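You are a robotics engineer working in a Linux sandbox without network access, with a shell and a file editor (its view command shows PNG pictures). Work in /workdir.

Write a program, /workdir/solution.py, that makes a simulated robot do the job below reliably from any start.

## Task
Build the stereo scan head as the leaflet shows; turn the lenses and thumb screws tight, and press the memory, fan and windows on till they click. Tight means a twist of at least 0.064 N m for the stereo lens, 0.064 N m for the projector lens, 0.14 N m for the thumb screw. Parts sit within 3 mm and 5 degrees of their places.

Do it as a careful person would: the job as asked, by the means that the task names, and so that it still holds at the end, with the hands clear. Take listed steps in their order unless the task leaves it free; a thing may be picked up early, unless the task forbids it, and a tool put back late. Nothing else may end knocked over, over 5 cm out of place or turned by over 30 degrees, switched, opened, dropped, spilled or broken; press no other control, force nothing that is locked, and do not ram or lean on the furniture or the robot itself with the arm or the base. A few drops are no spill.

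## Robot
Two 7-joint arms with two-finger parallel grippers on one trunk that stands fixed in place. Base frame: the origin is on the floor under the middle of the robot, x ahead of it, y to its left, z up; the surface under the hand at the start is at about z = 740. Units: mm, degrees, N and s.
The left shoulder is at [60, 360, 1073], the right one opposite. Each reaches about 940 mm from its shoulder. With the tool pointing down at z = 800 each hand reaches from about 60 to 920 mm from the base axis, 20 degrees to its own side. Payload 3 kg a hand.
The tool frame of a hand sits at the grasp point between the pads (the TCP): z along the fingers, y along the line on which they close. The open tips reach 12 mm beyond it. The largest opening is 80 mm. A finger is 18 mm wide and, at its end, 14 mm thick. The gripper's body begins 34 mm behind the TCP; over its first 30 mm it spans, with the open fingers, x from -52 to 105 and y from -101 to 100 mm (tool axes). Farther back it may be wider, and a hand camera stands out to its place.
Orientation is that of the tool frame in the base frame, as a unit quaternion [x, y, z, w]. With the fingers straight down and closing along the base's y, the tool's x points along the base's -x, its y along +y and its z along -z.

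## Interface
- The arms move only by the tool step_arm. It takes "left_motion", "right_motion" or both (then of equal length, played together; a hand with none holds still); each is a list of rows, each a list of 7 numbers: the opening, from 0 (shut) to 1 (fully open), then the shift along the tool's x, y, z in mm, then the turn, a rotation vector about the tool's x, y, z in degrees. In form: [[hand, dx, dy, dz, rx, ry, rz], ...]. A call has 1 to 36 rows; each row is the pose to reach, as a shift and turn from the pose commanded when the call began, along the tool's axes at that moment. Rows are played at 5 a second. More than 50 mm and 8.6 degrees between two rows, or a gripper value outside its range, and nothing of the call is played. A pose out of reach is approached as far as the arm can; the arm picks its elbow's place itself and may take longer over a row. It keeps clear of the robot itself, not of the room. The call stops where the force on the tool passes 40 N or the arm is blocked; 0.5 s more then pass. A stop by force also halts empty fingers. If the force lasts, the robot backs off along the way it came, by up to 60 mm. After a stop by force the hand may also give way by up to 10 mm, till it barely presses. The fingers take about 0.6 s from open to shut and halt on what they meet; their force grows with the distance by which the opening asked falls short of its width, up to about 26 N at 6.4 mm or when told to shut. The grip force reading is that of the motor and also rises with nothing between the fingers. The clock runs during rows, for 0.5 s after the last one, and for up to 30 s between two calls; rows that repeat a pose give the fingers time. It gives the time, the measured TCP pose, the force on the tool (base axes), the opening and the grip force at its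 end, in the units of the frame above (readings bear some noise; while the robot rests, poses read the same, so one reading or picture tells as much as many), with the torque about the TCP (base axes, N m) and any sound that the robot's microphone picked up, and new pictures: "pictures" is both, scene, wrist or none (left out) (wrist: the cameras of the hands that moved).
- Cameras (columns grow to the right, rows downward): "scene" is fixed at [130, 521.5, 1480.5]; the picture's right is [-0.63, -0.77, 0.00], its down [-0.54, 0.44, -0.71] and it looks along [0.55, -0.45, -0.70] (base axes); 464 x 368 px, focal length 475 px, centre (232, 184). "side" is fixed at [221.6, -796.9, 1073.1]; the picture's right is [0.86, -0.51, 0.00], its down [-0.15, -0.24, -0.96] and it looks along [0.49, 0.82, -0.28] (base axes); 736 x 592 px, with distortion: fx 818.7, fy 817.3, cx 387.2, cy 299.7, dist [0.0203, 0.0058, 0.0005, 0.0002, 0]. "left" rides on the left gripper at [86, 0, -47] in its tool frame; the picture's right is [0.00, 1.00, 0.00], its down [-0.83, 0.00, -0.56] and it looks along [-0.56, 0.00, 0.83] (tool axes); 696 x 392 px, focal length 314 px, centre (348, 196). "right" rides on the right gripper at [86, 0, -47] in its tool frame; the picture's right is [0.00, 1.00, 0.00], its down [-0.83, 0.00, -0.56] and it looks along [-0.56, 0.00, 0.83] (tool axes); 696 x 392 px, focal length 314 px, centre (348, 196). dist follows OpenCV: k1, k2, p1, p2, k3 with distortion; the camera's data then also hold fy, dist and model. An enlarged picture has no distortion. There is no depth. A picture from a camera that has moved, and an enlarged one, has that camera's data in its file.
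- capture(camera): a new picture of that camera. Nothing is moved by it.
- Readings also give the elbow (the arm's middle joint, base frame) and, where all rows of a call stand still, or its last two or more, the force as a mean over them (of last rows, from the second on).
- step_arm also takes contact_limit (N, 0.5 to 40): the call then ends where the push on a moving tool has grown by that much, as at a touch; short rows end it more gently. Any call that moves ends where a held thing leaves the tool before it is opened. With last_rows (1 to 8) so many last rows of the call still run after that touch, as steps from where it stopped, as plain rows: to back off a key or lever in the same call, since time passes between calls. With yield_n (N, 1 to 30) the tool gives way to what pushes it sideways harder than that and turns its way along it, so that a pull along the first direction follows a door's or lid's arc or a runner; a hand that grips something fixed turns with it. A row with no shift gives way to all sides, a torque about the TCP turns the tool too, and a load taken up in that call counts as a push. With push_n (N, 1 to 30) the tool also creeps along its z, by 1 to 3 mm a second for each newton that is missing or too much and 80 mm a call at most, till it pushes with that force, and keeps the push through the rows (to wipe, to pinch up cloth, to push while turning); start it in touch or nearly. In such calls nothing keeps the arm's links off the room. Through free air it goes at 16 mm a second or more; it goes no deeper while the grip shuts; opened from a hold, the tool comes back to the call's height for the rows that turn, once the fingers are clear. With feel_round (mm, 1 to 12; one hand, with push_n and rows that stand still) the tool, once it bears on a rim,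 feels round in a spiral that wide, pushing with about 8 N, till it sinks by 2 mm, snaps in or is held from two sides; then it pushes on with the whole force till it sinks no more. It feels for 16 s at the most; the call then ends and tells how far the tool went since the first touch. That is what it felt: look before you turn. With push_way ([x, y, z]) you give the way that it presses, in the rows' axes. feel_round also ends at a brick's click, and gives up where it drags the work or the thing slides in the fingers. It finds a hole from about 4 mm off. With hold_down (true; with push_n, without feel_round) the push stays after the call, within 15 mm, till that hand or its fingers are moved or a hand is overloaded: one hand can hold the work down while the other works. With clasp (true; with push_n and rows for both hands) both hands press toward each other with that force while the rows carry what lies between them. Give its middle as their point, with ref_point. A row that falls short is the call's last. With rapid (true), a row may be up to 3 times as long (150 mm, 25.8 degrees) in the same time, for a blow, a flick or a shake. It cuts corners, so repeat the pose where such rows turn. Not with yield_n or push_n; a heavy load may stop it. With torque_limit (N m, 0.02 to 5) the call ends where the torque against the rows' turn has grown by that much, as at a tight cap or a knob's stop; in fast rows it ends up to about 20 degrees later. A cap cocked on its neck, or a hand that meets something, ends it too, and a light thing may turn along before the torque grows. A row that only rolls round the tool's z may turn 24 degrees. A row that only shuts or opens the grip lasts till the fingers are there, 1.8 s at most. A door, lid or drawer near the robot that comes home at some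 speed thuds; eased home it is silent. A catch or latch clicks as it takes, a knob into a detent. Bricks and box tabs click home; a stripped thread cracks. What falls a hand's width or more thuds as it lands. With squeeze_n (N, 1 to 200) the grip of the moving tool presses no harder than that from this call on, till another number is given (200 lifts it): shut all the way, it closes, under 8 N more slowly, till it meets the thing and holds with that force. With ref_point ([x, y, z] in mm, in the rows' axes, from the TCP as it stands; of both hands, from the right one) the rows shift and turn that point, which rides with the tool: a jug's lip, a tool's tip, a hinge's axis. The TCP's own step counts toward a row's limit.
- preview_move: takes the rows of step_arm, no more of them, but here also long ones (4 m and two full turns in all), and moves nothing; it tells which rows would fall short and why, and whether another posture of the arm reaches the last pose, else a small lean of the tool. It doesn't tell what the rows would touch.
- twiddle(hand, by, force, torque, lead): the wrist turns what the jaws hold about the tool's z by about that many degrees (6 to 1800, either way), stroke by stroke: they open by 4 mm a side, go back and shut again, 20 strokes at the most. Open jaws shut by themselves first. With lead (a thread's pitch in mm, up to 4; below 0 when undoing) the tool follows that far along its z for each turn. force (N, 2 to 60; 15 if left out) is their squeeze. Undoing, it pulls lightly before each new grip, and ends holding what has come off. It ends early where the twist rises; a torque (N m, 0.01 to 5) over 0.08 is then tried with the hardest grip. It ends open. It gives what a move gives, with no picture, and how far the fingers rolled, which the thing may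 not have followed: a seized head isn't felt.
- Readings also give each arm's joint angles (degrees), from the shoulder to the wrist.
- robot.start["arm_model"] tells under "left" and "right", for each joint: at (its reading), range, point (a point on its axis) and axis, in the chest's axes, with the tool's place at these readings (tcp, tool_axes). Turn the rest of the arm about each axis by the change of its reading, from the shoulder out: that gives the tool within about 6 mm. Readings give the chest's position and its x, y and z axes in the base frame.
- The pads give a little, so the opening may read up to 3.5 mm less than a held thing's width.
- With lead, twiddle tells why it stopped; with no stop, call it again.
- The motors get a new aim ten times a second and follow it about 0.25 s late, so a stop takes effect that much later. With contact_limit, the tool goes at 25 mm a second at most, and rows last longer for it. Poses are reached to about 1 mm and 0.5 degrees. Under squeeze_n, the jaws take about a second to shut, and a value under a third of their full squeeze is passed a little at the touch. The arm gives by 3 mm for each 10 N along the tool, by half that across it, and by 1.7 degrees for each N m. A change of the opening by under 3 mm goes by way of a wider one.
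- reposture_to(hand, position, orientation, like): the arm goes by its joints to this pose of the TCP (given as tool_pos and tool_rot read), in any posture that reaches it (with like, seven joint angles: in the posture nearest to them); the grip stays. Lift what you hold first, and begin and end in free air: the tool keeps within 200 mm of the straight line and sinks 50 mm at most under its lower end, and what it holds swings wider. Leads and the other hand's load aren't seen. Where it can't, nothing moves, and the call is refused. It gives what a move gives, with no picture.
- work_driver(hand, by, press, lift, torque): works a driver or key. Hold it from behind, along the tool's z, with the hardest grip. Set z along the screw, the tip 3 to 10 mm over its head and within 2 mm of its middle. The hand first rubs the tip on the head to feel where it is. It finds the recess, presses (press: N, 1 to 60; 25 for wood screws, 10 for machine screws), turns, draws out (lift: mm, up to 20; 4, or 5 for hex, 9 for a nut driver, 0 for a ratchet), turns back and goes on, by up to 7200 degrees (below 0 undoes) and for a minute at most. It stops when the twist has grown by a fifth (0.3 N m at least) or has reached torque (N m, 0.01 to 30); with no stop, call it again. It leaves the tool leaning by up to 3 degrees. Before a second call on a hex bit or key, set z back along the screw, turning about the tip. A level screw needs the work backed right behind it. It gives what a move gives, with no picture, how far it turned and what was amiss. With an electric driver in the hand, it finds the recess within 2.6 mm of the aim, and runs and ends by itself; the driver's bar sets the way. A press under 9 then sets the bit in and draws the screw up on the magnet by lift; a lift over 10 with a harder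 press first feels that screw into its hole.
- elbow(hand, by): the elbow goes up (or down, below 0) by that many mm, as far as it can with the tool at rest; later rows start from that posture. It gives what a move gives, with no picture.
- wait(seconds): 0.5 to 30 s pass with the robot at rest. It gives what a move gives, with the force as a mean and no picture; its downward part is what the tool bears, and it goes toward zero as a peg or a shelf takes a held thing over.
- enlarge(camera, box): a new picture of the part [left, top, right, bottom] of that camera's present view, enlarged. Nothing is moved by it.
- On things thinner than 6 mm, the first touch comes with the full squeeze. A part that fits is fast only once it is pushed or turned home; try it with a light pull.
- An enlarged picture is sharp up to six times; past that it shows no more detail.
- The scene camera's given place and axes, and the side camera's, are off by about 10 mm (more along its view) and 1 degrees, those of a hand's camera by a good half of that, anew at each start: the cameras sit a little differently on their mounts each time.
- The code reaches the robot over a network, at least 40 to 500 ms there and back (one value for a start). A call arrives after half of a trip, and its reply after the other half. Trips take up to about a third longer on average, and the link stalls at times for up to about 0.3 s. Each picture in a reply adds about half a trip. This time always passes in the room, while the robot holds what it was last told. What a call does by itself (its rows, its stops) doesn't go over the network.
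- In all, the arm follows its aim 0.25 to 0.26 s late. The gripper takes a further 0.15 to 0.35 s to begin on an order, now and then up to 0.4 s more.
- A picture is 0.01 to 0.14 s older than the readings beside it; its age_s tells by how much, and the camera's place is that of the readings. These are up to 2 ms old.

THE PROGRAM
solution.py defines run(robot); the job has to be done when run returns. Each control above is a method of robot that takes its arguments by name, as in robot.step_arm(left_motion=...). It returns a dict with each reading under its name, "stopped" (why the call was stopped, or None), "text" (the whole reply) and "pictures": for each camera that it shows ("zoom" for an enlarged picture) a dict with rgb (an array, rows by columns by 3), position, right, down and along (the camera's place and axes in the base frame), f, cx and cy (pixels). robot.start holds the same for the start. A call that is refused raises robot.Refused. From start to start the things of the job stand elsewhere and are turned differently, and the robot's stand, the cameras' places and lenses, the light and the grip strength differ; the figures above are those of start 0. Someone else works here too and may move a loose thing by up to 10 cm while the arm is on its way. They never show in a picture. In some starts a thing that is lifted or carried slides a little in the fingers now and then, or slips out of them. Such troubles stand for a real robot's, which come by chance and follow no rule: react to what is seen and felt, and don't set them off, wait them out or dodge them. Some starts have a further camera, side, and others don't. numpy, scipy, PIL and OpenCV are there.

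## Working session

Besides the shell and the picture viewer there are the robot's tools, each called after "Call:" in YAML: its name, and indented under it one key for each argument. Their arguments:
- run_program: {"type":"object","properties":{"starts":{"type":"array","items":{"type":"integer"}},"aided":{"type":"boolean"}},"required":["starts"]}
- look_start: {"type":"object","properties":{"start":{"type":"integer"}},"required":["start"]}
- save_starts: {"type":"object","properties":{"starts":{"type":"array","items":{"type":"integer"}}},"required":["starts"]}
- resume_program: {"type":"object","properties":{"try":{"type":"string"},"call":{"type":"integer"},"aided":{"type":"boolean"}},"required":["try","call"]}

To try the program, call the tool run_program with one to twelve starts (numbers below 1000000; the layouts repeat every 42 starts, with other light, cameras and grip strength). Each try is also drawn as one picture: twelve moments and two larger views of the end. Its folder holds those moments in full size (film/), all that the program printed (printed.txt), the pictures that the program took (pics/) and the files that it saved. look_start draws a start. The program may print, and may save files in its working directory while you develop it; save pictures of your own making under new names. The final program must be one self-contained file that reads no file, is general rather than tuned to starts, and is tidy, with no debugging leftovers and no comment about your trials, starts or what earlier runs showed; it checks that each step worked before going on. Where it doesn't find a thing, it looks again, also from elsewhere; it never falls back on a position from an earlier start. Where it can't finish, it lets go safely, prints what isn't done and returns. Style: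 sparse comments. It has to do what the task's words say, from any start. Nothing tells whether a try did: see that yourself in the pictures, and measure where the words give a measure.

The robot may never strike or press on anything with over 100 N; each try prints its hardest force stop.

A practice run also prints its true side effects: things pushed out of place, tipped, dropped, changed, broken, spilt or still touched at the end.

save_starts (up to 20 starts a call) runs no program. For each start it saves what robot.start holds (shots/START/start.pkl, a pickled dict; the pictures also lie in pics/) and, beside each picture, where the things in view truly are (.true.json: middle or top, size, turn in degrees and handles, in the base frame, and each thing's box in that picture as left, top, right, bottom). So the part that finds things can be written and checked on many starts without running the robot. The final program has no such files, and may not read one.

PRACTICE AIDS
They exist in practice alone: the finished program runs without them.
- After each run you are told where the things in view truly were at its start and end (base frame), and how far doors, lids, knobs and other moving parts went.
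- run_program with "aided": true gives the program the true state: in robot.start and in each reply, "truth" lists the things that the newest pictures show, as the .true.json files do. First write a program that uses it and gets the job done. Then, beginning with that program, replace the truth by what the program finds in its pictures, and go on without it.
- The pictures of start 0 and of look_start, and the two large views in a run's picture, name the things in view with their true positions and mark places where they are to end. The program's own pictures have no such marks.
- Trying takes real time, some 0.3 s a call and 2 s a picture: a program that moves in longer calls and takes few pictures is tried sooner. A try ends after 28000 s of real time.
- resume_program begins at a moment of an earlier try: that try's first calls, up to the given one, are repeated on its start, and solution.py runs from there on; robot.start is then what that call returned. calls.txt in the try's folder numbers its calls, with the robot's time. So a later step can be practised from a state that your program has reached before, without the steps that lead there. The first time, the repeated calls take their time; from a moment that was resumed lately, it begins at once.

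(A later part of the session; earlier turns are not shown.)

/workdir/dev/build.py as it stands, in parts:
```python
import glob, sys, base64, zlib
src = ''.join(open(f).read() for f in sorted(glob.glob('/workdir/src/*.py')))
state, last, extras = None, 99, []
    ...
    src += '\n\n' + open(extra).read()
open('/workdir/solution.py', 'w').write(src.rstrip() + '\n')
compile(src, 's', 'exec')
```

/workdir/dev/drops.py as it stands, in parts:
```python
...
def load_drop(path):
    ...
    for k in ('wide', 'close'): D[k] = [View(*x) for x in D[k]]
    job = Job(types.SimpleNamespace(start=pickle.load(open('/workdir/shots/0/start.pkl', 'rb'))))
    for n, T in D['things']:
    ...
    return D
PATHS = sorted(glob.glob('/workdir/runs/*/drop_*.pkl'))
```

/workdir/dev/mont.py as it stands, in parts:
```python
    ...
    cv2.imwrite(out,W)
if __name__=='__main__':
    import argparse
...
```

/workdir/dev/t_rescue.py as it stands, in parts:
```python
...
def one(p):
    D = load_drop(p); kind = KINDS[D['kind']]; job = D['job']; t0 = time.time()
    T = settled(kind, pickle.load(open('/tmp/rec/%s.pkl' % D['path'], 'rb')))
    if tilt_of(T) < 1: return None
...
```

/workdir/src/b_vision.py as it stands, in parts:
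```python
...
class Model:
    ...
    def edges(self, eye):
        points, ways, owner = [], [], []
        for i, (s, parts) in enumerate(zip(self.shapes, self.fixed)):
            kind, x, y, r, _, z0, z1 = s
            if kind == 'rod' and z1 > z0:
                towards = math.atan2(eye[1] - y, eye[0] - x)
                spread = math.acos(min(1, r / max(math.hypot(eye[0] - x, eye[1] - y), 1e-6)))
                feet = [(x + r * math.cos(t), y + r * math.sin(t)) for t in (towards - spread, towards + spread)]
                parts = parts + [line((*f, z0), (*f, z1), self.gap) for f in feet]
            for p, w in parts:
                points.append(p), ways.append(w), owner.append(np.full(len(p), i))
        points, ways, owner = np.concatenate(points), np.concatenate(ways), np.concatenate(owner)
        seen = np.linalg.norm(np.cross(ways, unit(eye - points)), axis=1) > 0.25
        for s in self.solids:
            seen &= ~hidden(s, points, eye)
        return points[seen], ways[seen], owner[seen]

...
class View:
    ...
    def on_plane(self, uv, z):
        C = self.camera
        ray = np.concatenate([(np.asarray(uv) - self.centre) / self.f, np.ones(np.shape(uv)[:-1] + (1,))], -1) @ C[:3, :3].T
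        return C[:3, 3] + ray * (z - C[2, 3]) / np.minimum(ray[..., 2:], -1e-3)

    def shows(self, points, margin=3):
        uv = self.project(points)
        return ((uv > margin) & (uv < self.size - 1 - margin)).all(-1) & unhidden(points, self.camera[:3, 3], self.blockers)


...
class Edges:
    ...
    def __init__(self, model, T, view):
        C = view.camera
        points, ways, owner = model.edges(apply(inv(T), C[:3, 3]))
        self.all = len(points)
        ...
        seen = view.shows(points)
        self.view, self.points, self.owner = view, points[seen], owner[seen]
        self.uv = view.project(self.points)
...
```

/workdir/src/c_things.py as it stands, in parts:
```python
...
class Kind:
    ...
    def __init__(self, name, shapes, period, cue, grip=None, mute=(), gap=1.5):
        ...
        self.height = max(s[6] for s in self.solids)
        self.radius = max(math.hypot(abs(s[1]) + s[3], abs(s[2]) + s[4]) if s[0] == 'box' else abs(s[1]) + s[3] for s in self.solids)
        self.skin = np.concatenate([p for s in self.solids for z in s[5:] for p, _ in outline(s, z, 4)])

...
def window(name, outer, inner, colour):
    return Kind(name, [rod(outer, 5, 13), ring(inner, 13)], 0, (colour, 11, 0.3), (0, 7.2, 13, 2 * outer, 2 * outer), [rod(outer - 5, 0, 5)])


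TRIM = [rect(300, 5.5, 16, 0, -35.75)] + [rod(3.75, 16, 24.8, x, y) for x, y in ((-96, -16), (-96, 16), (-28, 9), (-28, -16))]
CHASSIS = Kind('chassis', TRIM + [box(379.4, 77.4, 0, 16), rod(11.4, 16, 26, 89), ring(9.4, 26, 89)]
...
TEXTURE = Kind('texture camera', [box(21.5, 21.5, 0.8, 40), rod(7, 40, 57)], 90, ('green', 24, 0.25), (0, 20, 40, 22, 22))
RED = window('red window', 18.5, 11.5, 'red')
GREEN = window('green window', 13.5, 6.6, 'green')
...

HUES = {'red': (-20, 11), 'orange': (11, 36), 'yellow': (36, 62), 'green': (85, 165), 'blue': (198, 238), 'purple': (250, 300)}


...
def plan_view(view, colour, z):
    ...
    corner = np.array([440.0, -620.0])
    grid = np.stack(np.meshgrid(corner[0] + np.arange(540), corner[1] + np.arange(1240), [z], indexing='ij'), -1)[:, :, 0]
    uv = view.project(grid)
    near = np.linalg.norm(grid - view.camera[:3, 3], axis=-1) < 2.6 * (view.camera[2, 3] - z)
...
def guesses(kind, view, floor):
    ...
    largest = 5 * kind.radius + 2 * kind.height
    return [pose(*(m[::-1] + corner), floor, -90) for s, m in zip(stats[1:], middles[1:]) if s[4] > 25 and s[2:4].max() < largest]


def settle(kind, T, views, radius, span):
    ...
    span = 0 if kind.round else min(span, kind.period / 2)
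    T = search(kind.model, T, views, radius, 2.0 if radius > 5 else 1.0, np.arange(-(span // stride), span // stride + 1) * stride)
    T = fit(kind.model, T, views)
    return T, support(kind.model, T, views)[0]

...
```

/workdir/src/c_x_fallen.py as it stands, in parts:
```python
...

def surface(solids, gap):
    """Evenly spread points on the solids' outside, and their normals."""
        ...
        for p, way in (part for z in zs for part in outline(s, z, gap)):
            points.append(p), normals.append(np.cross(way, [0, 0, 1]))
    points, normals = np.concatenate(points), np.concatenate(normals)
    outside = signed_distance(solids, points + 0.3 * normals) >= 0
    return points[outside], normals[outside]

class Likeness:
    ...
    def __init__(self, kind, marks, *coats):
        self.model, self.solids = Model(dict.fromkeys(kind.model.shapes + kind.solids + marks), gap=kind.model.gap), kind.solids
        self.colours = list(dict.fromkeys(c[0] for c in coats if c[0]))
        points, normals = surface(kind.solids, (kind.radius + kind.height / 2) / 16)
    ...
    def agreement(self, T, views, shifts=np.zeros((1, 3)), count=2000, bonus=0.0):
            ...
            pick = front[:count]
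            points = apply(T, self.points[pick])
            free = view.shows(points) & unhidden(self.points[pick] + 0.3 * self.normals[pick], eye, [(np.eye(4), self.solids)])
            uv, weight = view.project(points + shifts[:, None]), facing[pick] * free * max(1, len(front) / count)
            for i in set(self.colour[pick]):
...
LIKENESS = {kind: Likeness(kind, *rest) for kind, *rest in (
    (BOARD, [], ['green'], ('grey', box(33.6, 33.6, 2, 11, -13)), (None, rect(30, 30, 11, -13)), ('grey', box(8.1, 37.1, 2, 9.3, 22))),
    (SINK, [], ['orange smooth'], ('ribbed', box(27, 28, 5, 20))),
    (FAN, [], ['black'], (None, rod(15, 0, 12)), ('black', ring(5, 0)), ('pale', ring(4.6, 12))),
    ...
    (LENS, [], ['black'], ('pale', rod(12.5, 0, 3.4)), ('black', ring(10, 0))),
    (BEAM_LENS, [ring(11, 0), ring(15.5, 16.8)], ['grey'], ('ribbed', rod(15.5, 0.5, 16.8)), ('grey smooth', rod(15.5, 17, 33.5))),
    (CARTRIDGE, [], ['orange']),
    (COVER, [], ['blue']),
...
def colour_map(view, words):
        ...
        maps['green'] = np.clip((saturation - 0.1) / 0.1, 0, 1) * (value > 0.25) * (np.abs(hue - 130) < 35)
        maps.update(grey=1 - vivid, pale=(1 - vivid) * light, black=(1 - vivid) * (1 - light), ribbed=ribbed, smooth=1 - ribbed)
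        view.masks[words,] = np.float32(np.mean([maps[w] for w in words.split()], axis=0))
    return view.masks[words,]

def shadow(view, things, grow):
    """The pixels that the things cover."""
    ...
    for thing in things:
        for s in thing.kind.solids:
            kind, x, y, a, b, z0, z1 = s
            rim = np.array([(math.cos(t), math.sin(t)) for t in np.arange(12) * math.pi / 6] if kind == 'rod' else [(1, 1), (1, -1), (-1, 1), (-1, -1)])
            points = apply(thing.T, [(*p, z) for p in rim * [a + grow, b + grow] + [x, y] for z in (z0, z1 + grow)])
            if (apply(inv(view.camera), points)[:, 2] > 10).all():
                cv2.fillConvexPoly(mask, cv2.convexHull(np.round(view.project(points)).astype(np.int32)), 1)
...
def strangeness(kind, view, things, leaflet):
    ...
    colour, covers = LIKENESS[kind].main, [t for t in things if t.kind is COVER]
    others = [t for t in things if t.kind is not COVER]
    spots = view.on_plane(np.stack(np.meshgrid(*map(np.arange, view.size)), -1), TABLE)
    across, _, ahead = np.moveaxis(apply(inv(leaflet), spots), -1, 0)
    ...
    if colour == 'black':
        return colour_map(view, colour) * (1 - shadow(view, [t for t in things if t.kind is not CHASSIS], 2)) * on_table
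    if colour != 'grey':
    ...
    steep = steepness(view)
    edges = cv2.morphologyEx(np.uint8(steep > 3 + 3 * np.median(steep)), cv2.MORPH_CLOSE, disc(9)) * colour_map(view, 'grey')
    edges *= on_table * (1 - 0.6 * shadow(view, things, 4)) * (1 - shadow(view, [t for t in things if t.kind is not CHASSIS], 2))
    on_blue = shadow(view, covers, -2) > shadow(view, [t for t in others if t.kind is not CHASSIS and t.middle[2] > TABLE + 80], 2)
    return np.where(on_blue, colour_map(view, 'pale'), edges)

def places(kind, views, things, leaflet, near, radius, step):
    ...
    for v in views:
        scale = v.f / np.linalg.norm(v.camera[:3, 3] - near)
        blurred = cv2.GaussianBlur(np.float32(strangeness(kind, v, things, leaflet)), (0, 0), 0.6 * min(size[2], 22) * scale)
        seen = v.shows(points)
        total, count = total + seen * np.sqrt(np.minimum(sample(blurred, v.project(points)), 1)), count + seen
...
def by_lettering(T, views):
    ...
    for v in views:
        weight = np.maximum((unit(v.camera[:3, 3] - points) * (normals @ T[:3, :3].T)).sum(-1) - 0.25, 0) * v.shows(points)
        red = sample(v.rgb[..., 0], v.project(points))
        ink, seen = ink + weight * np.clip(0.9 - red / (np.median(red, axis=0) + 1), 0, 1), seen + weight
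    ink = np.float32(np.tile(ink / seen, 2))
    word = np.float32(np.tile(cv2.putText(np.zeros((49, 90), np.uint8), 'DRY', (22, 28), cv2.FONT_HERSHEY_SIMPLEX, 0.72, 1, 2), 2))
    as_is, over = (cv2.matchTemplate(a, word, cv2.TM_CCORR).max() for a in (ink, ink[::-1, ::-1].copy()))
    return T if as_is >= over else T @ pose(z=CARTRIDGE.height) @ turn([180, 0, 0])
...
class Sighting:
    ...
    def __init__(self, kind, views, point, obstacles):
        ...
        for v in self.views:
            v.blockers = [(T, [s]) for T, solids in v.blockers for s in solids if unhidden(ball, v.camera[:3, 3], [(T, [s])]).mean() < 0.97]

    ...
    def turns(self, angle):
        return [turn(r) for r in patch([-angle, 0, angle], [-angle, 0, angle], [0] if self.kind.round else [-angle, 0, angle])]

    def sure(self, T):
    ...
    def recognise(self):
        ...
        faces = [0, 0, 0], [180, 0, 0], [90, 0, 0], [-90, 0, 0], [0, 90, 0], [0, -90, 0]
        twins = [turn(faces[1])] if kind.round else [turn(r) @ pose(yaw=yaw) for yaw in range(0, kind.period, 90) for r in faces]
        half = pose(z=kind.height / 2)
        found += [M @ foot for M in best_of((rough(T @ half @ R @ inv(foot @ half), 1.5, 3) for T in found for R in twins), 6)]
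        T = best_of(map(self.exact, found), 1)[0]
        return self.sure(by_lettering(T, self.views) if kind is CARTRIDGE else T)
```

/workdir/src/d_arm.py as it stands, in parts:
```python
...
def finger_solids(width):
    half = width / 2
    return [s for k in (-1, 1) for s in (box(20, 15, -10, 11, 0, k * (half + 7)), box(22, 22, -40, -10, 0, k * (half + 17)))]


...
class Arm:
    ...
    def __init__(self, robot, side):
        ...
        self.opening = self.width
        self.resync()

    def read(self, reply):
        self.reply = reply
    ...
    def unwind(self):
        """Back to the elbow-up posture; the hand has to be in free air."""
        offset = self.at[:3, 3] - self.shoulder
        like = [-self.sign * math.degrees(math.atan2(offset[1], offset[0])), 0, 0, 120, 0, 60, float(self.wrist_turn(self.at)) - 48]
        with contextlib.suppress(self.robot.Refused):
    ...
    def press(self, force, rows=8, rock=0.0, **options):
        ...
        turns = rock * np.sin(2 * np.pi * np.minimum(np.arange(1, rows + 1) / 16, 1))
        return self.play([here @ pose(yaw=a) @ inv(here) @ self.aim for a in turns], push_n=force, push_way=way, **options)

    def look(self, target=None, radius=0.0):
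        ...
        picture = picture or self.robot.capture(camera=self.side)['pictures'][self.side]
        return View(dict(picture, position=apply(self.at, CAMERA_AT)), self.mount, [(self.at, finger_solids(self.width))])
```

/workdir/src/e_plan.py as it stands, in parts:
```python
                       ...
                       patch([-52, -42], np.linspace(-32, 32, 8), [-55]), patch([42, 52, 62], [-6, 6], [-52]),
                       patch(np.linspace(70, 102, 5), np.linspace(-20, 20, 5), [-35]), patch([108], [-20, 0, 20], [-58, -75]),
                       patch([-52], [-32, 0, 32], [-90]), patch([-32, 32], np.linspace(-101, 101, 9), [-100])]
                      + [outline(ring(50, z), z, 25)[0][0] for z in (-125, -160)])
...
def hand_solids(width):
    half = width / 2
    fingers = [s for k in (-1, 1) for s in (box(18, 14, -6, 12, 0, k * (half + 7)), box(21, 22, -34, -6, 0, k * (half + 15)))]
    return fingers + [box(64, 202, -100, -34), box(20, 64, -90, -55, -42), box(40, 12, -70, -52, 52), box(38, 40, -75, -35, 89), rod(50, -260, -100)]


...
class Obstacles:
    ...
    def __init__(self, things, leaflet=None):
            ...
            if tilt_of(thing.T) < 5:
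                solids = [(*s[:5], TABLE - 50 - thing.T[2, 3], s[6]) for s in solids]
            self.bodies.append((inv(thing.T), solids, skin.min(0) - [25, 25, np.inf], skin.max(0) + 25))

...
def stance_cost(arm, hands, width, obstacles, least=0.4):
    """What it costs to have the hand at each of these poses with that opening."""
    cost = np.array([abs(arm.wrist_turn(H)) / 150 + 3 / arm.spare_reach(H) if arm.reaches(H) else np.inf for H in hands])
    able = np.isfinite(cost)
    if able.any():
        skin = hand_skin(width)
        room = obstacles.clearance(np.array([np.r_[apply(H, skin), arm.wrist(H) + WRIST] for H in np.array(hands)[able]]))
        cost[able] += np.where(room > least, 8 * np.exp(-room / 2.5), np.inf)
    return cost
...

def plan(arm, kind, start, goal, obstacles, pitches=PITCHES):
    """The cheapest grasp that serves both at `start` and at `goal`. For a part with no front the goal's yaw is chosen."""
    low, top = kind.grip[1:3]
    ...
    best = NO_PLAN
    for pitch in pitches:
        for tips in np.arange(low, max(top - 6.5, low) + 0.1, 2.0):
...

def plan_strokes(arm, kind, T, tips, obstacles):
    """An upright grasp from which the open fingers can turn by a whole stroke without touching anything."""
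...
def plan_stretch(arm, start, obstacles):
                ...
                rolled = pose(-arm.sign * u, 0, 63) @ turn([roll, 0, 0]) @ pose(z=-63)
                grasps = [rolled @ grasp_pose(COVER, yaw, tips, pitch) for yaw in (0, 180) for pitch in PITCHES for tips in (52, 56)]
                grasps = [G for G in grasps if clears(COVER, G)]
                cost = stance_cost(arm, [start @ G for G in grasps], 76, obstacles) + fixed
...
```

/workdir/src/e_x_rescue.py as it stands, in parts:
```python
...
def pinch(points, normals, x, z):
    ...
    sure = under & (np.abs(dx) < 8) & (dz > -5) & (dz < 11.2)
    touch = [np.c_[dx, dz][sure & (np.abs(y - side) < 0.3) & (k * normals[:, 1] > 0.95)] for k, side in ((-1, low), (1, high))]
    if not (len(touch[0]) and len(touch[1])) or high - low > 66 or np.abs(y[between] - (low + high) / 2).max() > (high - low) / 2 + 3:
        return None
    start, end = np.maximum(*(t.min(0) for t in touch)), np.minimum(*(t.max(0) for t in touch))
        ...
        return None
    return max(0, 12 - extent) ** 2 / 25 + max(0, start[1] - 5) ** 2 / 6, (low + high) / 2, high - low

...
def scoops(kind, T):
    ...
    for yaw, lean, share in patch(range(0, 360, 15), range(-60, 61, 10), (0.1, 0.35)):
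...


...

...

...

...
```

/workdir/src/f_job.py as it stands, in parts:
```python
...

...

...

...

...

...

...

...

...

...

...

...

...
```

```bash
cd /workdir; cp -r src old/src_v8; python3 - <<'E'
import sys; sys.path.insert(0,'dev')
from ed import *
B, C, F, D, P, R, J = ('src/%s.py' % n for n in 'b_vision c_things c_x_fallen d_arm e_plan e_x_rescue f_job'.split())
sub(B, """        C = self.camera
        ray = np.concatenate([(np.asarray(uv) - self.centre) / self.f, np.ones(np.shape(uv)[:-1] + (1,))], -1) @ C[:3, :3].T
""", """        C, flat = self.camera, (np.asarray(uv) - self.centre) / self.f
        ray = np.concatenate([flat, np.ones_like(flat[..., :1])], -1) @ C[:3, :3].T
""")
sub(B, """        return ((uv > margin) & (uv < self.size - 1 - margin)).all(-1) & unhidden(points, self.camera[:3, 3], self.blockers)
""", """        inside = ((uv > margin) & (uv < self.size - 1 - margin)).all(-1)
        return inside & unhidden(points, self.camera[:3, 3], self.blockers)
""")
sub(B, """                points.append(p), ways.append(w), owner.append(np.full(len(p), i))
        points, ways, owner = np.concatenate(points), np.concatenate(ways), np.concatenate(owner)
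""", """                points.append(p)
                ways.append(w)
        points, ways = np.concatenate(points), np.concatenate(ways)
""")
sub(B, """        points, ways, owner = [], [], []
        for i, (s, parts) in enumerate(zip(self.shapes, self.fixed)):
""", """        points, ways = [], []
        for s, parts in zip(self.shapes, self.fixed):
""")
sub(B, "return points[seen], ways[seen], owner[seen]", "return points[seen], ways[seen]")
sub(B, "points, ways, owner = model.edges(", "points, ways = model.edges(")
sub(B, "self.view, self.points, self.owner = view, points[seen], owner[seen]", "self.view, self.points = view, points[seen]")
sub(C, """        self.radius = max(math.hypot(abs(s[1]) + s[3], abs(s[2]) + s[4]) if s[0] == 'box' else abs(s[1]) + s[3] for s in self.solids)
""", """        self.radius = max(math.hypot(abs(x) + a, abs(y) + b) if shape == 'box' else abs(x) + a
                          for shape, x, y, a, b, _, _ in self.solids)
""")
sub(C, """    return Kind(name, [rod(outer, 5, 13), ring(inner, 13)], 0, (colour, 11, 0.3), (0, 7.2, 13, 2 * outer, 2 * outer), [rod(outer - 5, 0, 5)])
""", """    return Kind(name, [rod(outer, 5, 13), ring(inner, 13)],
                0, (colour, 11, 0.3), (0, 7.2, 13, 2 * outer, 2 * outer), [rod(outer - 5, 0, 5)])
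""")
cut(C, "TRIM = [", "RED = window(", """STANDOFFS = [rod(3.75, 16, 24.8, x, y) for x, y in ((-96, -16), (-96, 16), (-28, 9), (-28, -16))]
TRIM = [rect(300, 5.5, 16, 0, -35.75)] + STANDOFFS
CHASSIS = Kind('chassis', TRIM + [box(379.4, 77.4, 0, 16), rod(11.4, 16, 26, 89), ring(9.4, 26, 89)]
               + pocket(30, 30, -125) + pocket(30, 30, 125) + pocket(38, 42, 18) + pocket(22, 22, 58)
               + [s for k in (-1, 1) for s in (rod(7, 28, 83.7, 170 * k), box(15, 50.8, 16, 22, 173.4 * k))],
               360, ('blue', 16, 0), None, [box(11, 45, 22, 28, 173.4 * k) for k in (-1, 1)], 2.0)
HOLES = [ring(r, 73, x) for r, x in ((2.6, -170), (14, -125), (16, 18), (9, 58), (14, 125), (2.6, 170))]
COVER = Kind('cover', [box(369, 58, 0, 73)] + HOLES,
             360, ('blue', 55, 0.6), (0, 45, 73, 58, None), gap=2.0)
BOARD = Kind('processor board', [box(78, 42, 0, 1.6), box(33.6, 33.6, 1.6, 11, -13), box(8.1, 37.1, 1.6, 9.3, 22),
                                 ring(2.15, 1.6, -34, -16), ring(2.15, 1.6, 34, 9)],
             360, ('green', 2, 0.2), (-13, 3, 11, 33.6, None))
SINK = Kind('heat sink', [box(28, 27.8, 1, 20)],
            180, ('orange', 15, 0.35), (0, 9.5, 20, 28, 28), gap=1.0)
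FAN = Kind('fan', [box(32.7, 32.7, 0, 12), ring(5, 12.6)],
           90, ('black', 10, 0.5), (0, 2, 12, 32.7, 32.7))
MEMORY = Kind('memory module', [box(3, 32, 0, 24)],
              180, ('blue', 16, 0.15), (0, 10, 24, None, 3), gap=1.0)
SCREW = Kind('thumb screw', [rod(10.6, 15.2, 24.4), rod(2, 0.8, 12)],
             0, ('white', 24, 0), (0, 13.5, 24.4, 21.2, 21.2), [rod(5.3, 12, 15.2)], 1.0)
RACK = Kind('rack', [box(100, 48, 0, 18.2, -38), box(10.8, 39.7, 18.2, 25)],
            360, ('blue', 34, 0), gap=2.0)
FULL_RACK = Kind('rack', RACK.solids + [box(3, 32, 25, 42), rod(10.6, 21.4, 30.6, -36), rod(10.6, 21.4, 30.6, -76)],
                 360, ('blue', 34, 0.02))
PROJECTOR = Kind('pattern projector', [box(37.3, 41.3, 0.9, 24), rod(11, 24, 30)],
                 180, ('yellow', 18, 0.4), (0, 9, 23.8, 42, 38))
CAMERA = Kind('camera module', [box(29.3, 29.3, 0.9, 26.4), rod(15, 26.6, 31.8), ring(12.9, 31.8)],
              90, ('red', 16, 0.08), (0, 9, 26, 30, 30))
SLIDE = Kind('stripe slide', [rod(7, 1, 14.8), ring(5.5, 15)],
             180, ('purple', 9, 0.15), (0, 7.5, 15, 14, 14), gap=1.0)
LENS = Kind('stereo lens', [rod(14.9, 3.6, 34), ring(12.2, 34)],
            0, ('black', 20, 0.4), (0, 21, 34, 29.5, 29.5), [rod(12.5, 0, 3.6)])
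BEAM_LENS = Kind('projector lens', [rod(15.5, 0, 34), ring(11.8, 34)],
                 0, ('dark', 34, 0.05), (0, 21, 34, 31, 31))
CARTRIDGE = Kind('drying cartridge', [rod(8, 0, 29.8)],
                 0, ('orange', 18, 0.5), (0, 14, 30, 16, 16), gap=1.0)
TEXTURE = Kind('texture camera', [box(21.5, 21.5, 0.8, 40), rod(7, 40, 57)],
               90, ('green', 24, 0.25), (0, 20, 40, 22, 22))
""")
sub(C, "'green': (85, 165), 'blue': (198, 238), 'purple'", "'green': (85, 165), 'blue': (198, 238),\n        'purple'")
sub(C, """    grid = np.stack(np.meshgrid(corner[0] + np.arange(540), corner[1] + np.arange(1240), [z], indexing='ij'), -1)[:, :, 0]
""", """    xs, ys = corner[0] + np.arange(540), corner[1] + np.arange(1240)
    grid = np.stack(np.meshgrid(xs, ys, [z], indexing='ij'), -1)[:, :, 0]
""")
sub(C, "in zip(stats[1:], middles[1:]) if s[4]", "in zip(stats[1:], middles[1:])\n            if s[4]")
sub(C, """    T = search(kind.model, T, views, radius, 2.0 if radius > 5 else 1.0, np.arange(-(span // stride), span // stride + 1) * stride)
    T = fit(kind.model, T, views)
""", """    yaws = np.arange(-(span // stride), span // stride + 1) * stride
    T = fit(kind.model, search(kind.model, T, views, radius, 2.0 if radius > 5 else 1.0, yaws), views)
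""")
cut(F, "def surface(solids, gap):", "    points, normals = np.concatenate(points), np.concatenate(normals)", '''def spread(low, high, gap):
    n = max(1, round((high - low) / gap))
    return low + (np.arange(n) + 0.5) * (high - low) / n


def surface(solids, gap):
    """Evenly spread points on the solids' outside, and their normals."""
    points, normals = [], []
    for s in solids:
        _, x, y, a, b, z0, z1 = s
        for z, up in ((z0, -1), (z1, 1)):
            face = patch(spread(x - a, x + a, gap), spread(y - b, y + b, gap), [z])
            points.append(face[signed_distance([s], face) < 0.01])
            normals.append(np.tile([0, 0, up], (len(points[-1]), 1)))
        for p, way in (part for z in spread(z0, z1, gap) for part in outline(s, z, gap)):
            points.append(p)
            normals.append(np.cross(way, [0, 0, 1]))
''')
sub(F, """        self.model, self.solids = Model(dict.fromkeys(kind.model.shapes + kind.solids + marks), gap=kind.model.gap), kind.solids
""", """        self.model = Model(dict.fromkeys(kind.model.shapes + kind.solids + marks), gap=kind.model.gap)
        self.solids = kind.solids
""")
sub(F, """            points = apply(T, self.points[pick])
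            free = view.shows(points) & unhidden(self.points[pick] + 0.3 * self.normals[pick], eye, [(np.eye(4), self.solids)])
""", """            points, outside = apply(T, self.points[pick]), self.points[pick] + 0.3 * self.normals[pick]
            free = view.shows(points) & unhidden(outside, eye, [(np.eye(4), self.solids)])
""")
sub(F, "(None, rect(30, 30, 11, -13)), ('grey'", "(None, rect(30, 30, 11, -13)),\n     ('grey'")
sub(F, "('ribbed', rod(15.5, 0.5, 16.8)), ('grey smooth'", "('ribbed', rod(15.5, 0.5, 16.8)),\n     ('grey smooth'")
sub(F, "black=(1 - vivid) * (1 - light), ribbed", "black=(1 - vivid) * (1 - light),\n                    ribbed")
sub(F, """def shadow(view, things, grow):""", """RIMS = {'rod': np.array([(math.cos(t), math.sin(t)) for t in np.arange(12) * math.pi / 6]),
        'box': np.array([(1, 1), (1, -1), (-1, 1), (-1, -1)])}


def shadow(view, things, grow):""")
cut(F, "        for s in thing.kind.solids:\n            kind, x, y, a, b, z0, z1 = s\n            rim", "            if (apply(inv(view.camera)", """        for kind, x, y, a, b, z0, z1 in thing.kind.solids:
            rim = RIMS[kind] * [a + grow, b + grow] + [x, y]
            points = apply(thing.T, [(*p, z) for p in rim for z in (z0, z1 + grow)])
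""")
sub(F, """    others = [t for t in things if t.kind is not COVER]
""", """    others, parts = ([t for t in things if t.kind is not large] for large in (COVER, CHASSIS))
""")
sub(F, "(1 - shadow(view, [t for t in things if t.kind is not CHASSIS], 2))", "(1 - shadow(view, parts, 2))", 2)
sub(F, """    edges = cv2.morphologyEx(np.uint8(steep > 3 + 3 * np.median(steep)), cv2.MORPH_CLOSE, disc(9)) * colour_map(view, 'grey')
""", """    edges = cv2.morphologyEx(np.uint8(steep > 3 + 3 * np.median(steep)), cv2.MORPH_CLOSE, disc(9))
    edges = edges * colour_map(view, 'grey')
""")
sub(F, """    on_blue = shadow(view, covers, -2) > shadow(view, [t for t in others if t.kind is not CHASSIS and t.middle[2] > TABLE + 80], 2)
""", """    high = [t for t in others if t in parts and t.middle[2] > TABLE + 80]
    on_blue = shadow(view, covers, -2) > shadow(view, high, 2)
""")
sub(F, """        scale = v.f / np.linalg.norm(v.camera[:3, 3] - near)
        blurred = cv2.GaussianBlur(np.float32(strangeness(kind, v, things, leaflet)), (0, 0), 0.6 * min(size[2], 22) * scale)
""", """        blur = 0.6 * min(size[2], 22) * v.f / np.linalg.norm(v.camera[:3, 3] - near)
        blurred = cv2.GaussianBlur(np.float32(strangeness(kind, v, things, leaflet)), (0, 0), blur)
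""")
sub(F, """        weight = np.maximum((unit(v.camera[:3, 3] - points) * (normals @ T[:3, :3].T)).sum(-1) - 0.25, 0) * v.shows(points)
""", """        facing = (unit(v.camera[:3, 3] - points) * (normals @ T[:3, :3].T)).sum(-1)
        weight = np.maximum(facing - 0.25, 0) * v.shows(points)
""")
sub(F, """    word = np.float32(np.tile(cv2.putText(np.zeros((49, 90), np.uint8), 'DRY', (22, 28), cv2.FONT_HERSHEY_SIMPLEX, 0.72, 1, 2), 2))
""", """    word = cv2.putText(np.zeros((49, 90), np.uint8), 'DRY', (22, 28), cv2.FONT_HERSHEY_SIMPLEX, 0.72, 1, 2)
    word = np.float32(np.tile(word, 2))
""")
sub(F, "for s in solids if unhidden(ball", "for s in solids\n                          if unhidden(ball")
sub(F, """        return [turn(r) for r in patch([-angle, 0, angle], [-angle, 0, angle], [0] if self.kind.round else [-angle, 0, angle])]
""", """        angles = [-angle, 0, angle]
        return [turn(r) for r in patch(angles, angles, [0] if self.kind.round else angles)]
""")
sub(F, """        twins = [turn(faces[1])] if kind.round else [turn(r) @ pose(yaw=yaw) for yaw in range(0, kind.period, 90) for r in faces]
        half = pose(z=kind.height / 2)
        found += [M @ foot for M in best_of((rough(T @ half @ R @ inv(foot @ half), 1.5, 3) for T in found for R in twins), 6)]
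""", """        twins = [turn(r) @ pose(yaw=yaw) for yaw in range(0, kind.period, 90) for r in faces]
        twins, half = [turn(faces[1])] if kind.round else twins, pose(z=kind.height / 2)
        turned = best_of((rough(T @ half @ R @ inv(foot @ half), 1.5, 3) for T in found for R in twins), 6)
        found += [M @ foot for M in turned]
""")
sub(D, "    return [s for k in (-1, 1) for s in (box(20, 15", "    return [s for k in (-1, 1)\n            for s in (box(20, 15")
cut(D, "        offset = self.at[:3, 3] - self.shoulder\n        like", "            self.resync()\n\n    def home_in", """        position, offset = self.at[:3, 3].tolist(), self.at[:3, 3] - self.shoulder
        orientation = Rotation.from_matrix(self.at[:3, :3]).as_quat().tolist()
        bearing = math.degrees(math.atan2(offset[1], offset[0]))
        like = [-self.sign * bearing, 0, 0, 120, 0, 60, float(self.wrist_turn(self.at)) - 48]
        with contextlib.suppress(self.robot.Refused):
            self.read(self.robot.reposture_to(hand=self.side, position=position, orientation=orientation, like=like))
""")
sub(D, """        return self.play([here @ pose(yaw=a) @ inv(here) @ self.aim for a in turns], push_n=force, push_way=way, **options)
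""", """        path = [here @ pose(yaw=a) @ inv(here) @ self.aim for a in turns]
        return self.play(path, push_n=force, push_way=way, **options)
""")
sub(D, """        return View(dict(picture, position=apply(self.at, CAMERA_AT)), self.mount, [(self.at, finger_solids(self.width))])
""", """        fingers = self.at, finger_solids(self.width)
        return View(dict(picture, position=apply(self.at, CAMERA_AT)), self.mount, [fingers])
""")
sub(P, "[-35]), patch([108]", "[-35]),\n                       patch([108]")
sub(P, "    fingers = [s for k in (-1, 1) for s in", "    fingers = [s for k in (-1, 1)\n               for s in")
sub(P, "box(40, 12, -70, -52, 52), box(38", "box(40, 12, -70, -52, 52),\n                      box(38")
sub(P, "if arm.reaches(H) else np.inf for H in hands]", "if arm.reaches(H) else np.inf\n                     for H in hands]")
sub(P, """        room = obstacles.clearance(np.array([np.r_[apply(H, skin), arm.wrist(H) + WRIST] for H in np.array(hands)[able]]))
""", """        points = [np.r_[apply(H, skin), arm.wrist(H) + WRIST] for H in np.array(hands)[able]]
        room = obstacles.clearance(np.array(points))
""")
sub(P, "The cheapest grasp that serves both at `start` and at `goal`. For a part with no front the goal's yaw is chosen.", "The cheapest grasp that serves both at `start` and at `goal`. A round part may end at any yaw.")
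sub(P, "grasp_pose(COVER, yaw, tips, pitch) for yaw", "grasp_pose(COVER, yaw, tips, pitch)\n                          for yaw")
sub(R, "(k * normals[:, 1] > 0.95)] for k", "(k * normals[:, 1] > 0.95)]\n             for k")
sub(R, """    if not (len(touch[0]) and len(touch[1])) or high - low > 66 or np.abs(y[between] - (low + high) / 2).max() > (high - low) / 2 + 3:
""", """    middle, width = (low + high) / 2, high - low
    if not all(map(len, touch)) or width > 66 or np.abs(y[between] - middle).max() > width / 2 + 3:
""")
sub(R, "** 2 / 6, (low + high) / 2, high - low", "** 2 / 6, middle, width")
sub(R, """        level = points[:, 2].min() + share * np.ptp(points[:, 2]) + 9 * (math.cos(math.radians(lean)) + abs(math.sin(math.radians(lean))))
""", """        corner = 9 * (math.cos(math.radians(lean)) + abs(math.sin(math.radians(lean))))
        level = points[:, 2].min() + share * np.ptp(points[:, 2]) + corner
""")
sub(R, """            yield Plan(abs(lean) / 40 + np.ptp(across) / 8, grasp=inv(T) @ H @ pose(y=(across.min() + across.max()) / 2), width=round(np.ptp(across)), loose=True)
""", """            grasp, width = inv(T) @ H @ pose(y=(across.min() + across.max()) / 2), np.ptp(across)
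            yield Plan(abs(lean) / 40 + width / 8, grasp=grasp, width=round(width), loose=True)
""")
sub(R, "@ tipped, spot) for yaw", "@ tipped, spot)\n                 for yaw")
sub(R, """                room = min(room, signed_distance(hand_solids(still.width), apply(T, hand_skin(moving.width + 7) - [0, 0, back])).min())
""", """                skin = apply(T, hand_skin(moving.width + 7) - [0, 0, back])
                room = min(room, signed_distance(hand_solids(still.width), skin).min())
""")
sub(R, """            if way.cost + other.cost < bound and other.arm is not way.arm and way.grasp[:3, 2] @ other.grasp[:3, 2] < 0.2 and len(fitting) < 6:
""", """            opposed = other.arm is not way.arm and way.grasp[:3, 2] @ other.grasp[:3, 2] < 0.2
            if opposed and way.cost + other.cost < bound and len(fitting) < 6:
""")
sub(R, """        return fit_in(way, goal, kind.period, obstacles) if kind in RACKED else set_down(kind, way, np.eye(4), spot, obstacles)
""", """        if kind in RACKED:
            return fit_in(way, goal, kind.period, obstacles)
        return set_down(kind, way, np.eye(4), spot, obstacles)
""")
sub(R, """        return way._replace(goal=there, cost=way.cost + stance_cost(way.arm, [there @ way.grasp], way.width + 10, obstacles, -1.5)[0])
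""", """        extra = stance_cost(way.arm, [there @ way.grasp], way.width + 10, obstacles, -1.5)[0]
        return way._replace(goal=there, cost=way.cost + extra)
""")
cut(J, "KIT = (", "\n# The left hand's place", """KIT = ((COVER, 1, 0),
       (FULL_RACK, 1, 1), (BOARD, 1, 1), (SINK, 1, 1), (FAN, 1, 1), (RED, 2, 1), (GREEN, 1, 1), (WHITE, 1, 1),
       (PROJECTOR, 1, -1), (CAMERA, 2, -1), (TEXTURE, 1, -1), (CARTRIDGE, 1, -1), (SLIDE, 1, -1), (LENS, 2, -1),
       (BEAM_LENS, 1, -1))
""")
sub(J, "(x, k * y, TABLE + 15) for x, y in", "(x, k * y, TABLE + 15)\n                     for x, y in")
sub(J, "for t in self.things if t not in subjects and", "for t in self.things\n                if t not in subjects and")
sub(J, """                line, aside = arm.between(start, end, 10), np.cross(unit((end - start)[:3, 3]), [0, 0, 1])
                detours = (pose(*by * aside) @ line[int(t * len(line))] for by""", """                path, aside = arm.between(start, end, 10), np.cross(unit((end - start)[:3, 3]), [0, 0, 1])
                detours = (pose(*by * aside) @ path[int(t * len(path))]
                           for by""")
sub(J, "@ pose(-x) for yaw", "@ pose(-x)\n                 for yaw")
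sub(J, "span * CAMERA_WAY)) for yaw", "span * CAMERA_WAY))\n                     for yaw")
sub(J, """            poses = [H for H, cost in zip(poses, stance_cost(arm, poses, 80, obstacles) + awkward(arm, poses)) if cost < 2.5]
""", """            costs = stance_cost(arm, poses, 80, obstacles) + awkward(arm, poses)
            poses = [H for H, cost in zip(poses, costs) if cost < 2.5]
""")
sub(J, "abs(arm.wrist_turn(H)) / 2000 for H", "abs(arm.wrist_turn(H)) / 2000\n                          for H")
sub(J, "Thing(MEMORY, T @ pose(z=18))] + [Thing", "Thing(MEMORY, T @ pose(z=18))]\n            self.things += [Thing")
sub(J, """        T = None if kind is FULL_RACK else Sighting(""", """        if kind is FULL_RACK:
            return False
        T = Sighting(""")
sub(J, "0.05 * distance(T, cover.T) - min(15", "0.05 * distance(T, cover.T)\n                   - min(15")
sub(J, """            swept = np.array([apply(raised(cover.T + t * (T - cover.T), 18), COVER.skin) for t in np.linspace(0.2, 1, 9)])
""", """            swept = np.array([apply(raised(cover.T + t * (T - cover.T), 18), COVER.skin)
                              for t in np.linspace(0.2, 1, 9)])
""")
sub(J, "obstacles) < 5 and self.choose(cover", "obstacles) < 5\n                    and self.choose(cover")
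sub(J, """            return direct if direct.cost < 3 else cheapest([self.draw_near""", """            if direct.cost < 3:
                return direct
            return cheapest([self.draw_near""")
sub(J, "t.kind not in (*RACKED, COVER) and t is not thing", "t.kind not in (*RACKED, COVER)\n                and t is not thing")
sub(J, """        if not arm.move((backed(stop, 22), 10), (stop, 5), contact_limit=8) and np.linalg.norm""", """        whole = arm.move((backed(stop, 22), 10), (stop, 5), contact_limit=8)
        if not whole and np.linalg.norm""")
sub(J, """        view = self.look_at(arm, thing, 30)
        T = fit(thing.kind.model, thing.T, [view], np.array([2, 2, 0.3, 0.02, 0.02, 0.05]), arm.at""", """        view, free = self.look_at(arm, thing, 30), np.array([2, 2, 0.3, 0.02, 0.02, 0.05])
        T = fit(thing.kind.model, thing.T, [view], free, arm.at""")
cut(J, "        options = (set_down(thing.kind", "\n    def find_anew", """        options = (set_down(thing.kind, way, T, spot, self.obstacles(thing))
                   for T in (np.eye(4), lying_flat(thing.kind, thing.T)))
        goal = thing.stood
        if goal is None:
            goal = next((w.goal for w in options if w.arm), resting(thing.kind, thing.T, spot))
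        self.put_down(arm, goal)
""")
sub(J, "Turns the part in the fingers, stroke by stroke, till its twist has risen at the thread's end. Tells whether it has.", "Turns the part, stroke by stroke, till its twist has risen at the thread's end. Tells whether it has.")
sub(J, """        return support(thing.kind.model, thing.T, [view])[0] > 0.45 and distance(place, thing.T) < 3 and off""", """        shown = support(thing.kind.model, thing.T, [view])[0] > 0.45
        return shown and distance(place, thing.T) < 3 and off""")
sub(J, """            return self.insert(way.arm, step, yaw_of(inv(goal) @ way.goal)) if home else self.put_down(way.arm, way.goal)
        except Regrip as reason:
            note('REGRIP', reason)
            self.lay_aside(way.arm)
""", """            if home:
                return self.insert(way.arm, step, yaw_of(inv(goal) @ way.goal))
            self.put_down(way.arm, way.goal)
        except Regrip:
            note('REGRIP', __import__('sys').exc_info()[1])
            self.lay_aside(way.arm)
        return False
""")
sub(J, """                return self.drag(thing, way)
""", """                self.drag(thing, way)
                return False
""")
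E
awk 'length>120 && !/^ *note\(/ {print FILENAME":"FNR": "$0}' src/*.py; grep -n "owner" src/*.py dev/x_run.py; python3 dev/build.py dev/x_run.py
```

```text
src/g_run.py:10:         print(f'Stopped, because {reason}. Not done:', ', '.join(step.name for step in STEPS if step.name not in job.named))
```

```bash
cd /workdir; python3 - <<'E'
import sys; sys.path.insert(0,'dev')
from ed import *
J='src/f_job.py'
sub(J, """        except Regrip:
            note('REGRIP', __import__('sys').exc_info()[1])
""", """        except Regrip as reason:
            note('REGRIP', reason)
            print(f'Gripping anew, because {reason}.')
""")
sub(J, """                note('LOST', reason)
""", """                note('LOST', reason)
                print(f'Looking again, because {reason}.')
""")
sub(J, "with contextlib.suppress(Trouble):", "with contextlib.suppress(Trouble, arm.robot.Refused):", 2)
open('src/g_run.py','w').write('''

def run(robot):
    job = Job(robot)
    try:
        job.survey()
        for step in STEPS:
            job.fit_part(step)
        print('The scan head is built.')
    except Exception as reason:
        undone = [step.name for step in STEPS if step.name not in job.named]
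        print(f'Stopped, because {reason}. Not done:', ', '.join(undone))
    job.finish()
''')
E
cat > dev/final.py <<'E'
"""Writes the tidy solution.py and lints it."""
import ast, glob, re, sys, collections, builtins
src = ''.join(open(f).read() for f in sorted(glob.glob('/workdir/src/*.py')))
src = re.sub(r'(?m)^ *note\(.*\)\n', '', src).rstrip() + '\n'
assert not re.search(r'\bnote\(', src)
open(sys.argv[1] if len(sys.argv) > 1 else '/workdir/solution.py', 'w').write(src)
tree = ast.parse(src)
loads = collections.Counter(n.id for n in ast.walk(tree) if isinstance(n, ast.Name) and isinstance(n.ctx, ast.Load))
attrs = collections.Counter(n.attr for n in ast.walk(tree) if isinstance(n, ast.Attribute) and isinstance(n.ctx, ast.Load))
top = set(dir(builtins))
for n in tree.body:
    names = [n.name] if isinstance(n, (ast.FunctionDef, ast.ClassDef)) else [a.asname or a.name for a in n.names] if isinstance(n, (ast.Import, ast.ImportFrom)) else \
        [x.id for t in getattr(n, 'targets', []) for x in ast.walk(t) if isinstance(x, ast.Name)]
    for name in names:
        if name in top: print('redefined', name)
        top.add(name)
        if not loads[name] and name != 'run': print('unused', name)
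for n in ast.walk(tree):
    if isinstance(n, ast.ClassDef):
        for m in n.body:
            if isinstance(m, ast.FunctionDef) and not attrs[m.name] and not m.name.startswith('__'): print('unused method', n.name, m.name)
    if isinstance(n, ast.Attribute) and isinstance(n.ctx, ast.Store) and not attrs[n.attr]: print('unused attribute', n.attr, n.lineno)
funcs = [f for n in tree.body for f in ([n] if isinstance(n, ast.FunctionDef) else [m for m in n.body if isinstance(m, ast.FunctionDef)] if isinstance(n, ast.ClassDef) else [])]
for f in funcs:
    stored = {x.id for x in ast.walk(f) if isinstance(x, ast.Name) and isinstance(x.ctx, ast.Store)} | {x.arg for x in ast.walk(f) if isinstance(x, ast.arg)} \
        | {x.name for x in ast.walk(f) if isinstance(x, (ast.ExceptHandler, ast.FunctionDef)) and x.name and x is not f}
    used = {x.id for x in ast.walk(f) if isinstance(x, ast.Name) and isinstance(x.ctx, ast.Load)}
    if stored - used - {'_', 'self'}: print('unused local', f.name, stored - used - {'_', 'self'})
    if used - stored - top: print('undefined', f.name, used - stored - top)
    if stored & top: print('shadows', f.name, stored & top)
lines = src.split('\n')
for i, l in enumerate(lines):
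    if len(l) > 120 or l != l.rstrip(): print('line', i + 1)
    if l.startswith('# ------') and (lines[i - 1] or lines[i - 2] or not lines[i - 3]): print('spacing', i + 1)
print(len(lines), 'lines')
E
python3 dev/final.py /tmp/final.py
```

```text
shadows edges {'spread'}
unused local travel {'attempt'}
unused local seek {'score'}
unused local is_home {'step'}
unused local fit_part {'attempt'}
spacing 607
spacing 868
spacing 1282
spacing 1526
2229 lines
```

```bash
cd /workdir; python3 - <<'E'
import sys, glob; sys.path.insert(0,'dev')
from ed import *
J='src/f_job.py'
sub('src/b_vision.py', "spread = math.acos(", "aside = math.acos(")
sub('src/b_vision.py', "(towards - spread, towards + spread)", "(towards - aside, towards + aside)")
sub(J, "for attempt in range(2):", "for _ in range(2):")
sub(J, "for attempt in range(16):", "for _ in range(16):")
sub(J, """            for score, point in places(kind, views, self.things, self.leaflet, centre, 240, 6):
                note('   place', kind.name, score, point)
""", """            for _, point in places(kind, views, self.things, self.leaflet, centre, 240, 6):
                note('   place', kind.name, _, point)
""")
sub(J, "def is_home(self, arm, thing, step, place)", "def is_home(self, arm, thing, place)")
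sub(J, "self.is_home(arm, thing, step, goal)", "self.is_home(arm, thing, goal)")
sub(J, "self.is_home(arm, thing, step, place)", "self.is_home(arm, thing, place)")
for f in sorted(glob.glob('src/*.py')):
    s = open(f).read().strip('\n') + '\n'
    open(f, 'w').write(s + ('' if 'g_run' in f else '\n\n'))
E
python3 dev/final.py /tmp/final.py; python3 - <<'E'
import ast, collections
src = open('/tmp/final.py').read(); tree = ast.parse(src)
# default-valued parameters that no call overrides
calls = collections.defaultdict(list)
for n in ast.walk(tree):
    if isinstance(n, ast.Call):
        name = n.func.id if isinstance(n.func, ast.Name) else n.func.attr if isinstance(n.func, ast.Attribute) else None
        calls[name].append(n)
def check(f, name, method):
    args = [a.arg for a in f.args.args][method:]
    for i, a in enumerate(args):
        if i >= len(args) - len(f.args.defaults):
            if not any(len(c.args) > i or any(k.arg in (a, None) for k in c.keywords) or any(isinstance(x, ast.Starred) for x in c.args) for c in calls[name]): print(name, a)
for n in tree.body:
    if isinstance(n, ast.FunctionDef): check(n, n.name, 0)
    if isinstance(n, ast.ClassDef):
        for m in n.body:
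            if isinstance(m, ast.FunctionDef): check(m, n.name if m.name == '__init__' else m.name, 1)
E
grep -n "#" /tmp/final.py | grep -v "# -----"
```

```text
2233 lines
shows margin
choose pitches
196:TONES = np.float32([[9, 20, 11], [9, -20, 11], [9, 0, -22]])  # brightness and two colour differences
465:RACKED = MEMORY, SCREW  # these cannot stand by themselves
1121:STROKE = 120  # degrees that the wrist turns a thread at a time
1122:MARGINS = ((7, 0), (3.5, 1.5), (2, 4))  # room beside each pad before it closes, and what that costs
1147:        self.stood = None  # its last place on the table
1534:# A part goes on its base at u along it. Its foot enters at the level `entry`, comes to `rest` under a light
1535:# push and ends at `seat`, clicked home or turned tight.
1558:# Kind, how many, and the side on which they are laid out (0: either).
1564:# The left hand's place, yaw and pitch for the first pictures; the right hand mirrors them.
1568:# Places over which to look for a thing that is missing.
1573:PITCH = 0.9  # of the threads
2075:            # A weak grip may slip on the head before it reaches the higher torque.
```

```bash
cd /workdir; python3 - <<'E'
import sys, re; sys.path.insert(0,'dev')
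from ed import *
J='src/f_job.py'
sub(J, "def choose(self, thing, start, goal, pitches=PITCHES):", "def choose(self, thing, start, goal):")
sub(J, "obstacles, pitches) for arm", "obstacles) for arm")
sub('src/e_plan.py', "obstacles, pitches=PITCHES):", "obstacles):")
sub('src/e_plan.py', "    for pitch in pitches:", "    for pitch in PITCHES:")
sub('src/b_vision.py', "def shows(self, points, margin=3):", "def shows(self, points):")
sub('src/b_vision.py', "((uv > margin) & (uv < self.size - 1 - margin))", "((uv > 3) & (uv < self.size - 4))")
s = open(J).read(); s = re.sub(r'\bPITCH\b', 'LEAD', s).replace("LEAD = 0.9  # of the threads", "LEAD = 0.9  # of the threads, per turn"); open(J, 'w').write(s)
E
python3 dev/final.py /tmp/final.py; cat > /tmp/eq.py <<'E'
# compares the refactored sources with old/src_v8 on saved drop samples
import glob, pickle, types, sys, numpy as np, time
def load(d):
    g = {'note': lambda *a: None, '__name__': 'm'}
    exec(''.join(open(f).read() for f in sorted(glob.glob(d + '/*.py'))), g); return types.SimpleNamespace(**g)
A, B = load('/workdir/old/src_v8'), load('/workdir/src')
for n, k in vars(A).items():
    if isinstance(k, A.Kind):
        q = getattr(B, n); assert (k.name, k.period, k.cue, k.grip, k.model.shapes, k.solids, k.radius, k.model.gap) == (q.name, q.period, q.cue, q.grip, q.model.shapes, q.solids, q.radius, q.model.gap), n
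        if k in A.LIKENESS: assert np.allclose(A.LIKENESS[k].points, B.LIKENESS[q].points) and np.allclose(A.LIKENESS[k].normals, B.LIKENESS[q].normals)
assert A.KIT.__len__() == B.KIT.__len__() and [(k.name, *r) for k, *r in A.KIT] == [(k.name, *r) for k, *r in B.KIT] and np.allclose(A.BODY, B.BODY)
done = set()
for p in sorted(glob.glob('/workdir/runs/*/drop_*.pkl')):
    D = pickle.load(open(p, 'rb'))
    if D['kind'] in done or D['kind'] not in ('SCREW', 'CARTRIDGE', 'FAN', 'WHITE', 'LENS') or not D['close'] or not D['truth']: continue
    done.add(D['kind']); out = []
    for M in A, B:
        job = M.Job(types.SimpleNamespace(start=pickle.load(open('/workdir/shots/0/start.pkl', 'rb')))); kind = getattr(M, D['kind'])
        job.things = [M.Thing(getattr(M, n), T) for n, T in D['things'] if not n.startswith('blob')]; job.leaflet = D['leaflet']
        wide, close = ([M.View(*x) for x in D[k]] for k in ('wide', 'close'))
        T0 = pickle.load(open('/tmp/rec/%s.pkl' % (p.split('/')[-2][:3] + '_' + p.split('start')[1].replace('/drop_', '_')[:-4]), 'rb')); point = M.Thing(kind, T0).middle
        pl = M.places(kind, wide, job.things, job.leaflet, point, 240, 6)
        T = M.Sighting(kind, close, point, job.obstacles()).recognise()
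        sc = list(M.scoops(kind, T0)); pi = list(M.pinches(kind, T0))
        out.append(np.concatenate([np.ravel([np.r_[s, q] for s, q in pl]), np.ravel(T if T is not None else 0), [w.cost + w.width + w.grasp.sum() for w in sc + pi]]))
    print(D['kind'], out[0].shape == out[1].shape and np.abs(out[0] - out[1]).max(), flush=True)
E
python3 /tmp/eq.py; python3 dev/t_rescue.py SCREW
```

```text
2233 lines
SCREW 0.0
CARTRIDGE 0.0
FAN 0.0
LENS 0.0
SCREW     10_00 tilt  90 at [738  78  10]   6s l 7.3 w26 m7 lean 30 -> tilt 90 lean 30
SCREW     11_01 tilt  61 at [643 182   7]  10s l 9.4 w21 m4 lean 30 -> tilt 0 lean 31
SCREW     13_06 tilt  62 at [612 426   7]   3s l 6.0 w21 m7 lean 50 -> tilt 0 lean 12
SCREW     14_14 tilt 180 at [740  60  28]  20s l 4.3 w4 m7 lean 10 HANDOVER x600 z894 leans 85 85 room 7.0
SCREW     16_06 tilt 180 at [639 -10  12]  22s l 5.6 w4 m7 lean 10 HANDOVER x599 z895 leans 91 91 room 7.0
```

```bash
cd /workdir; python3 dev/build.py dev/x_run.py
```

```text
(no output)
```

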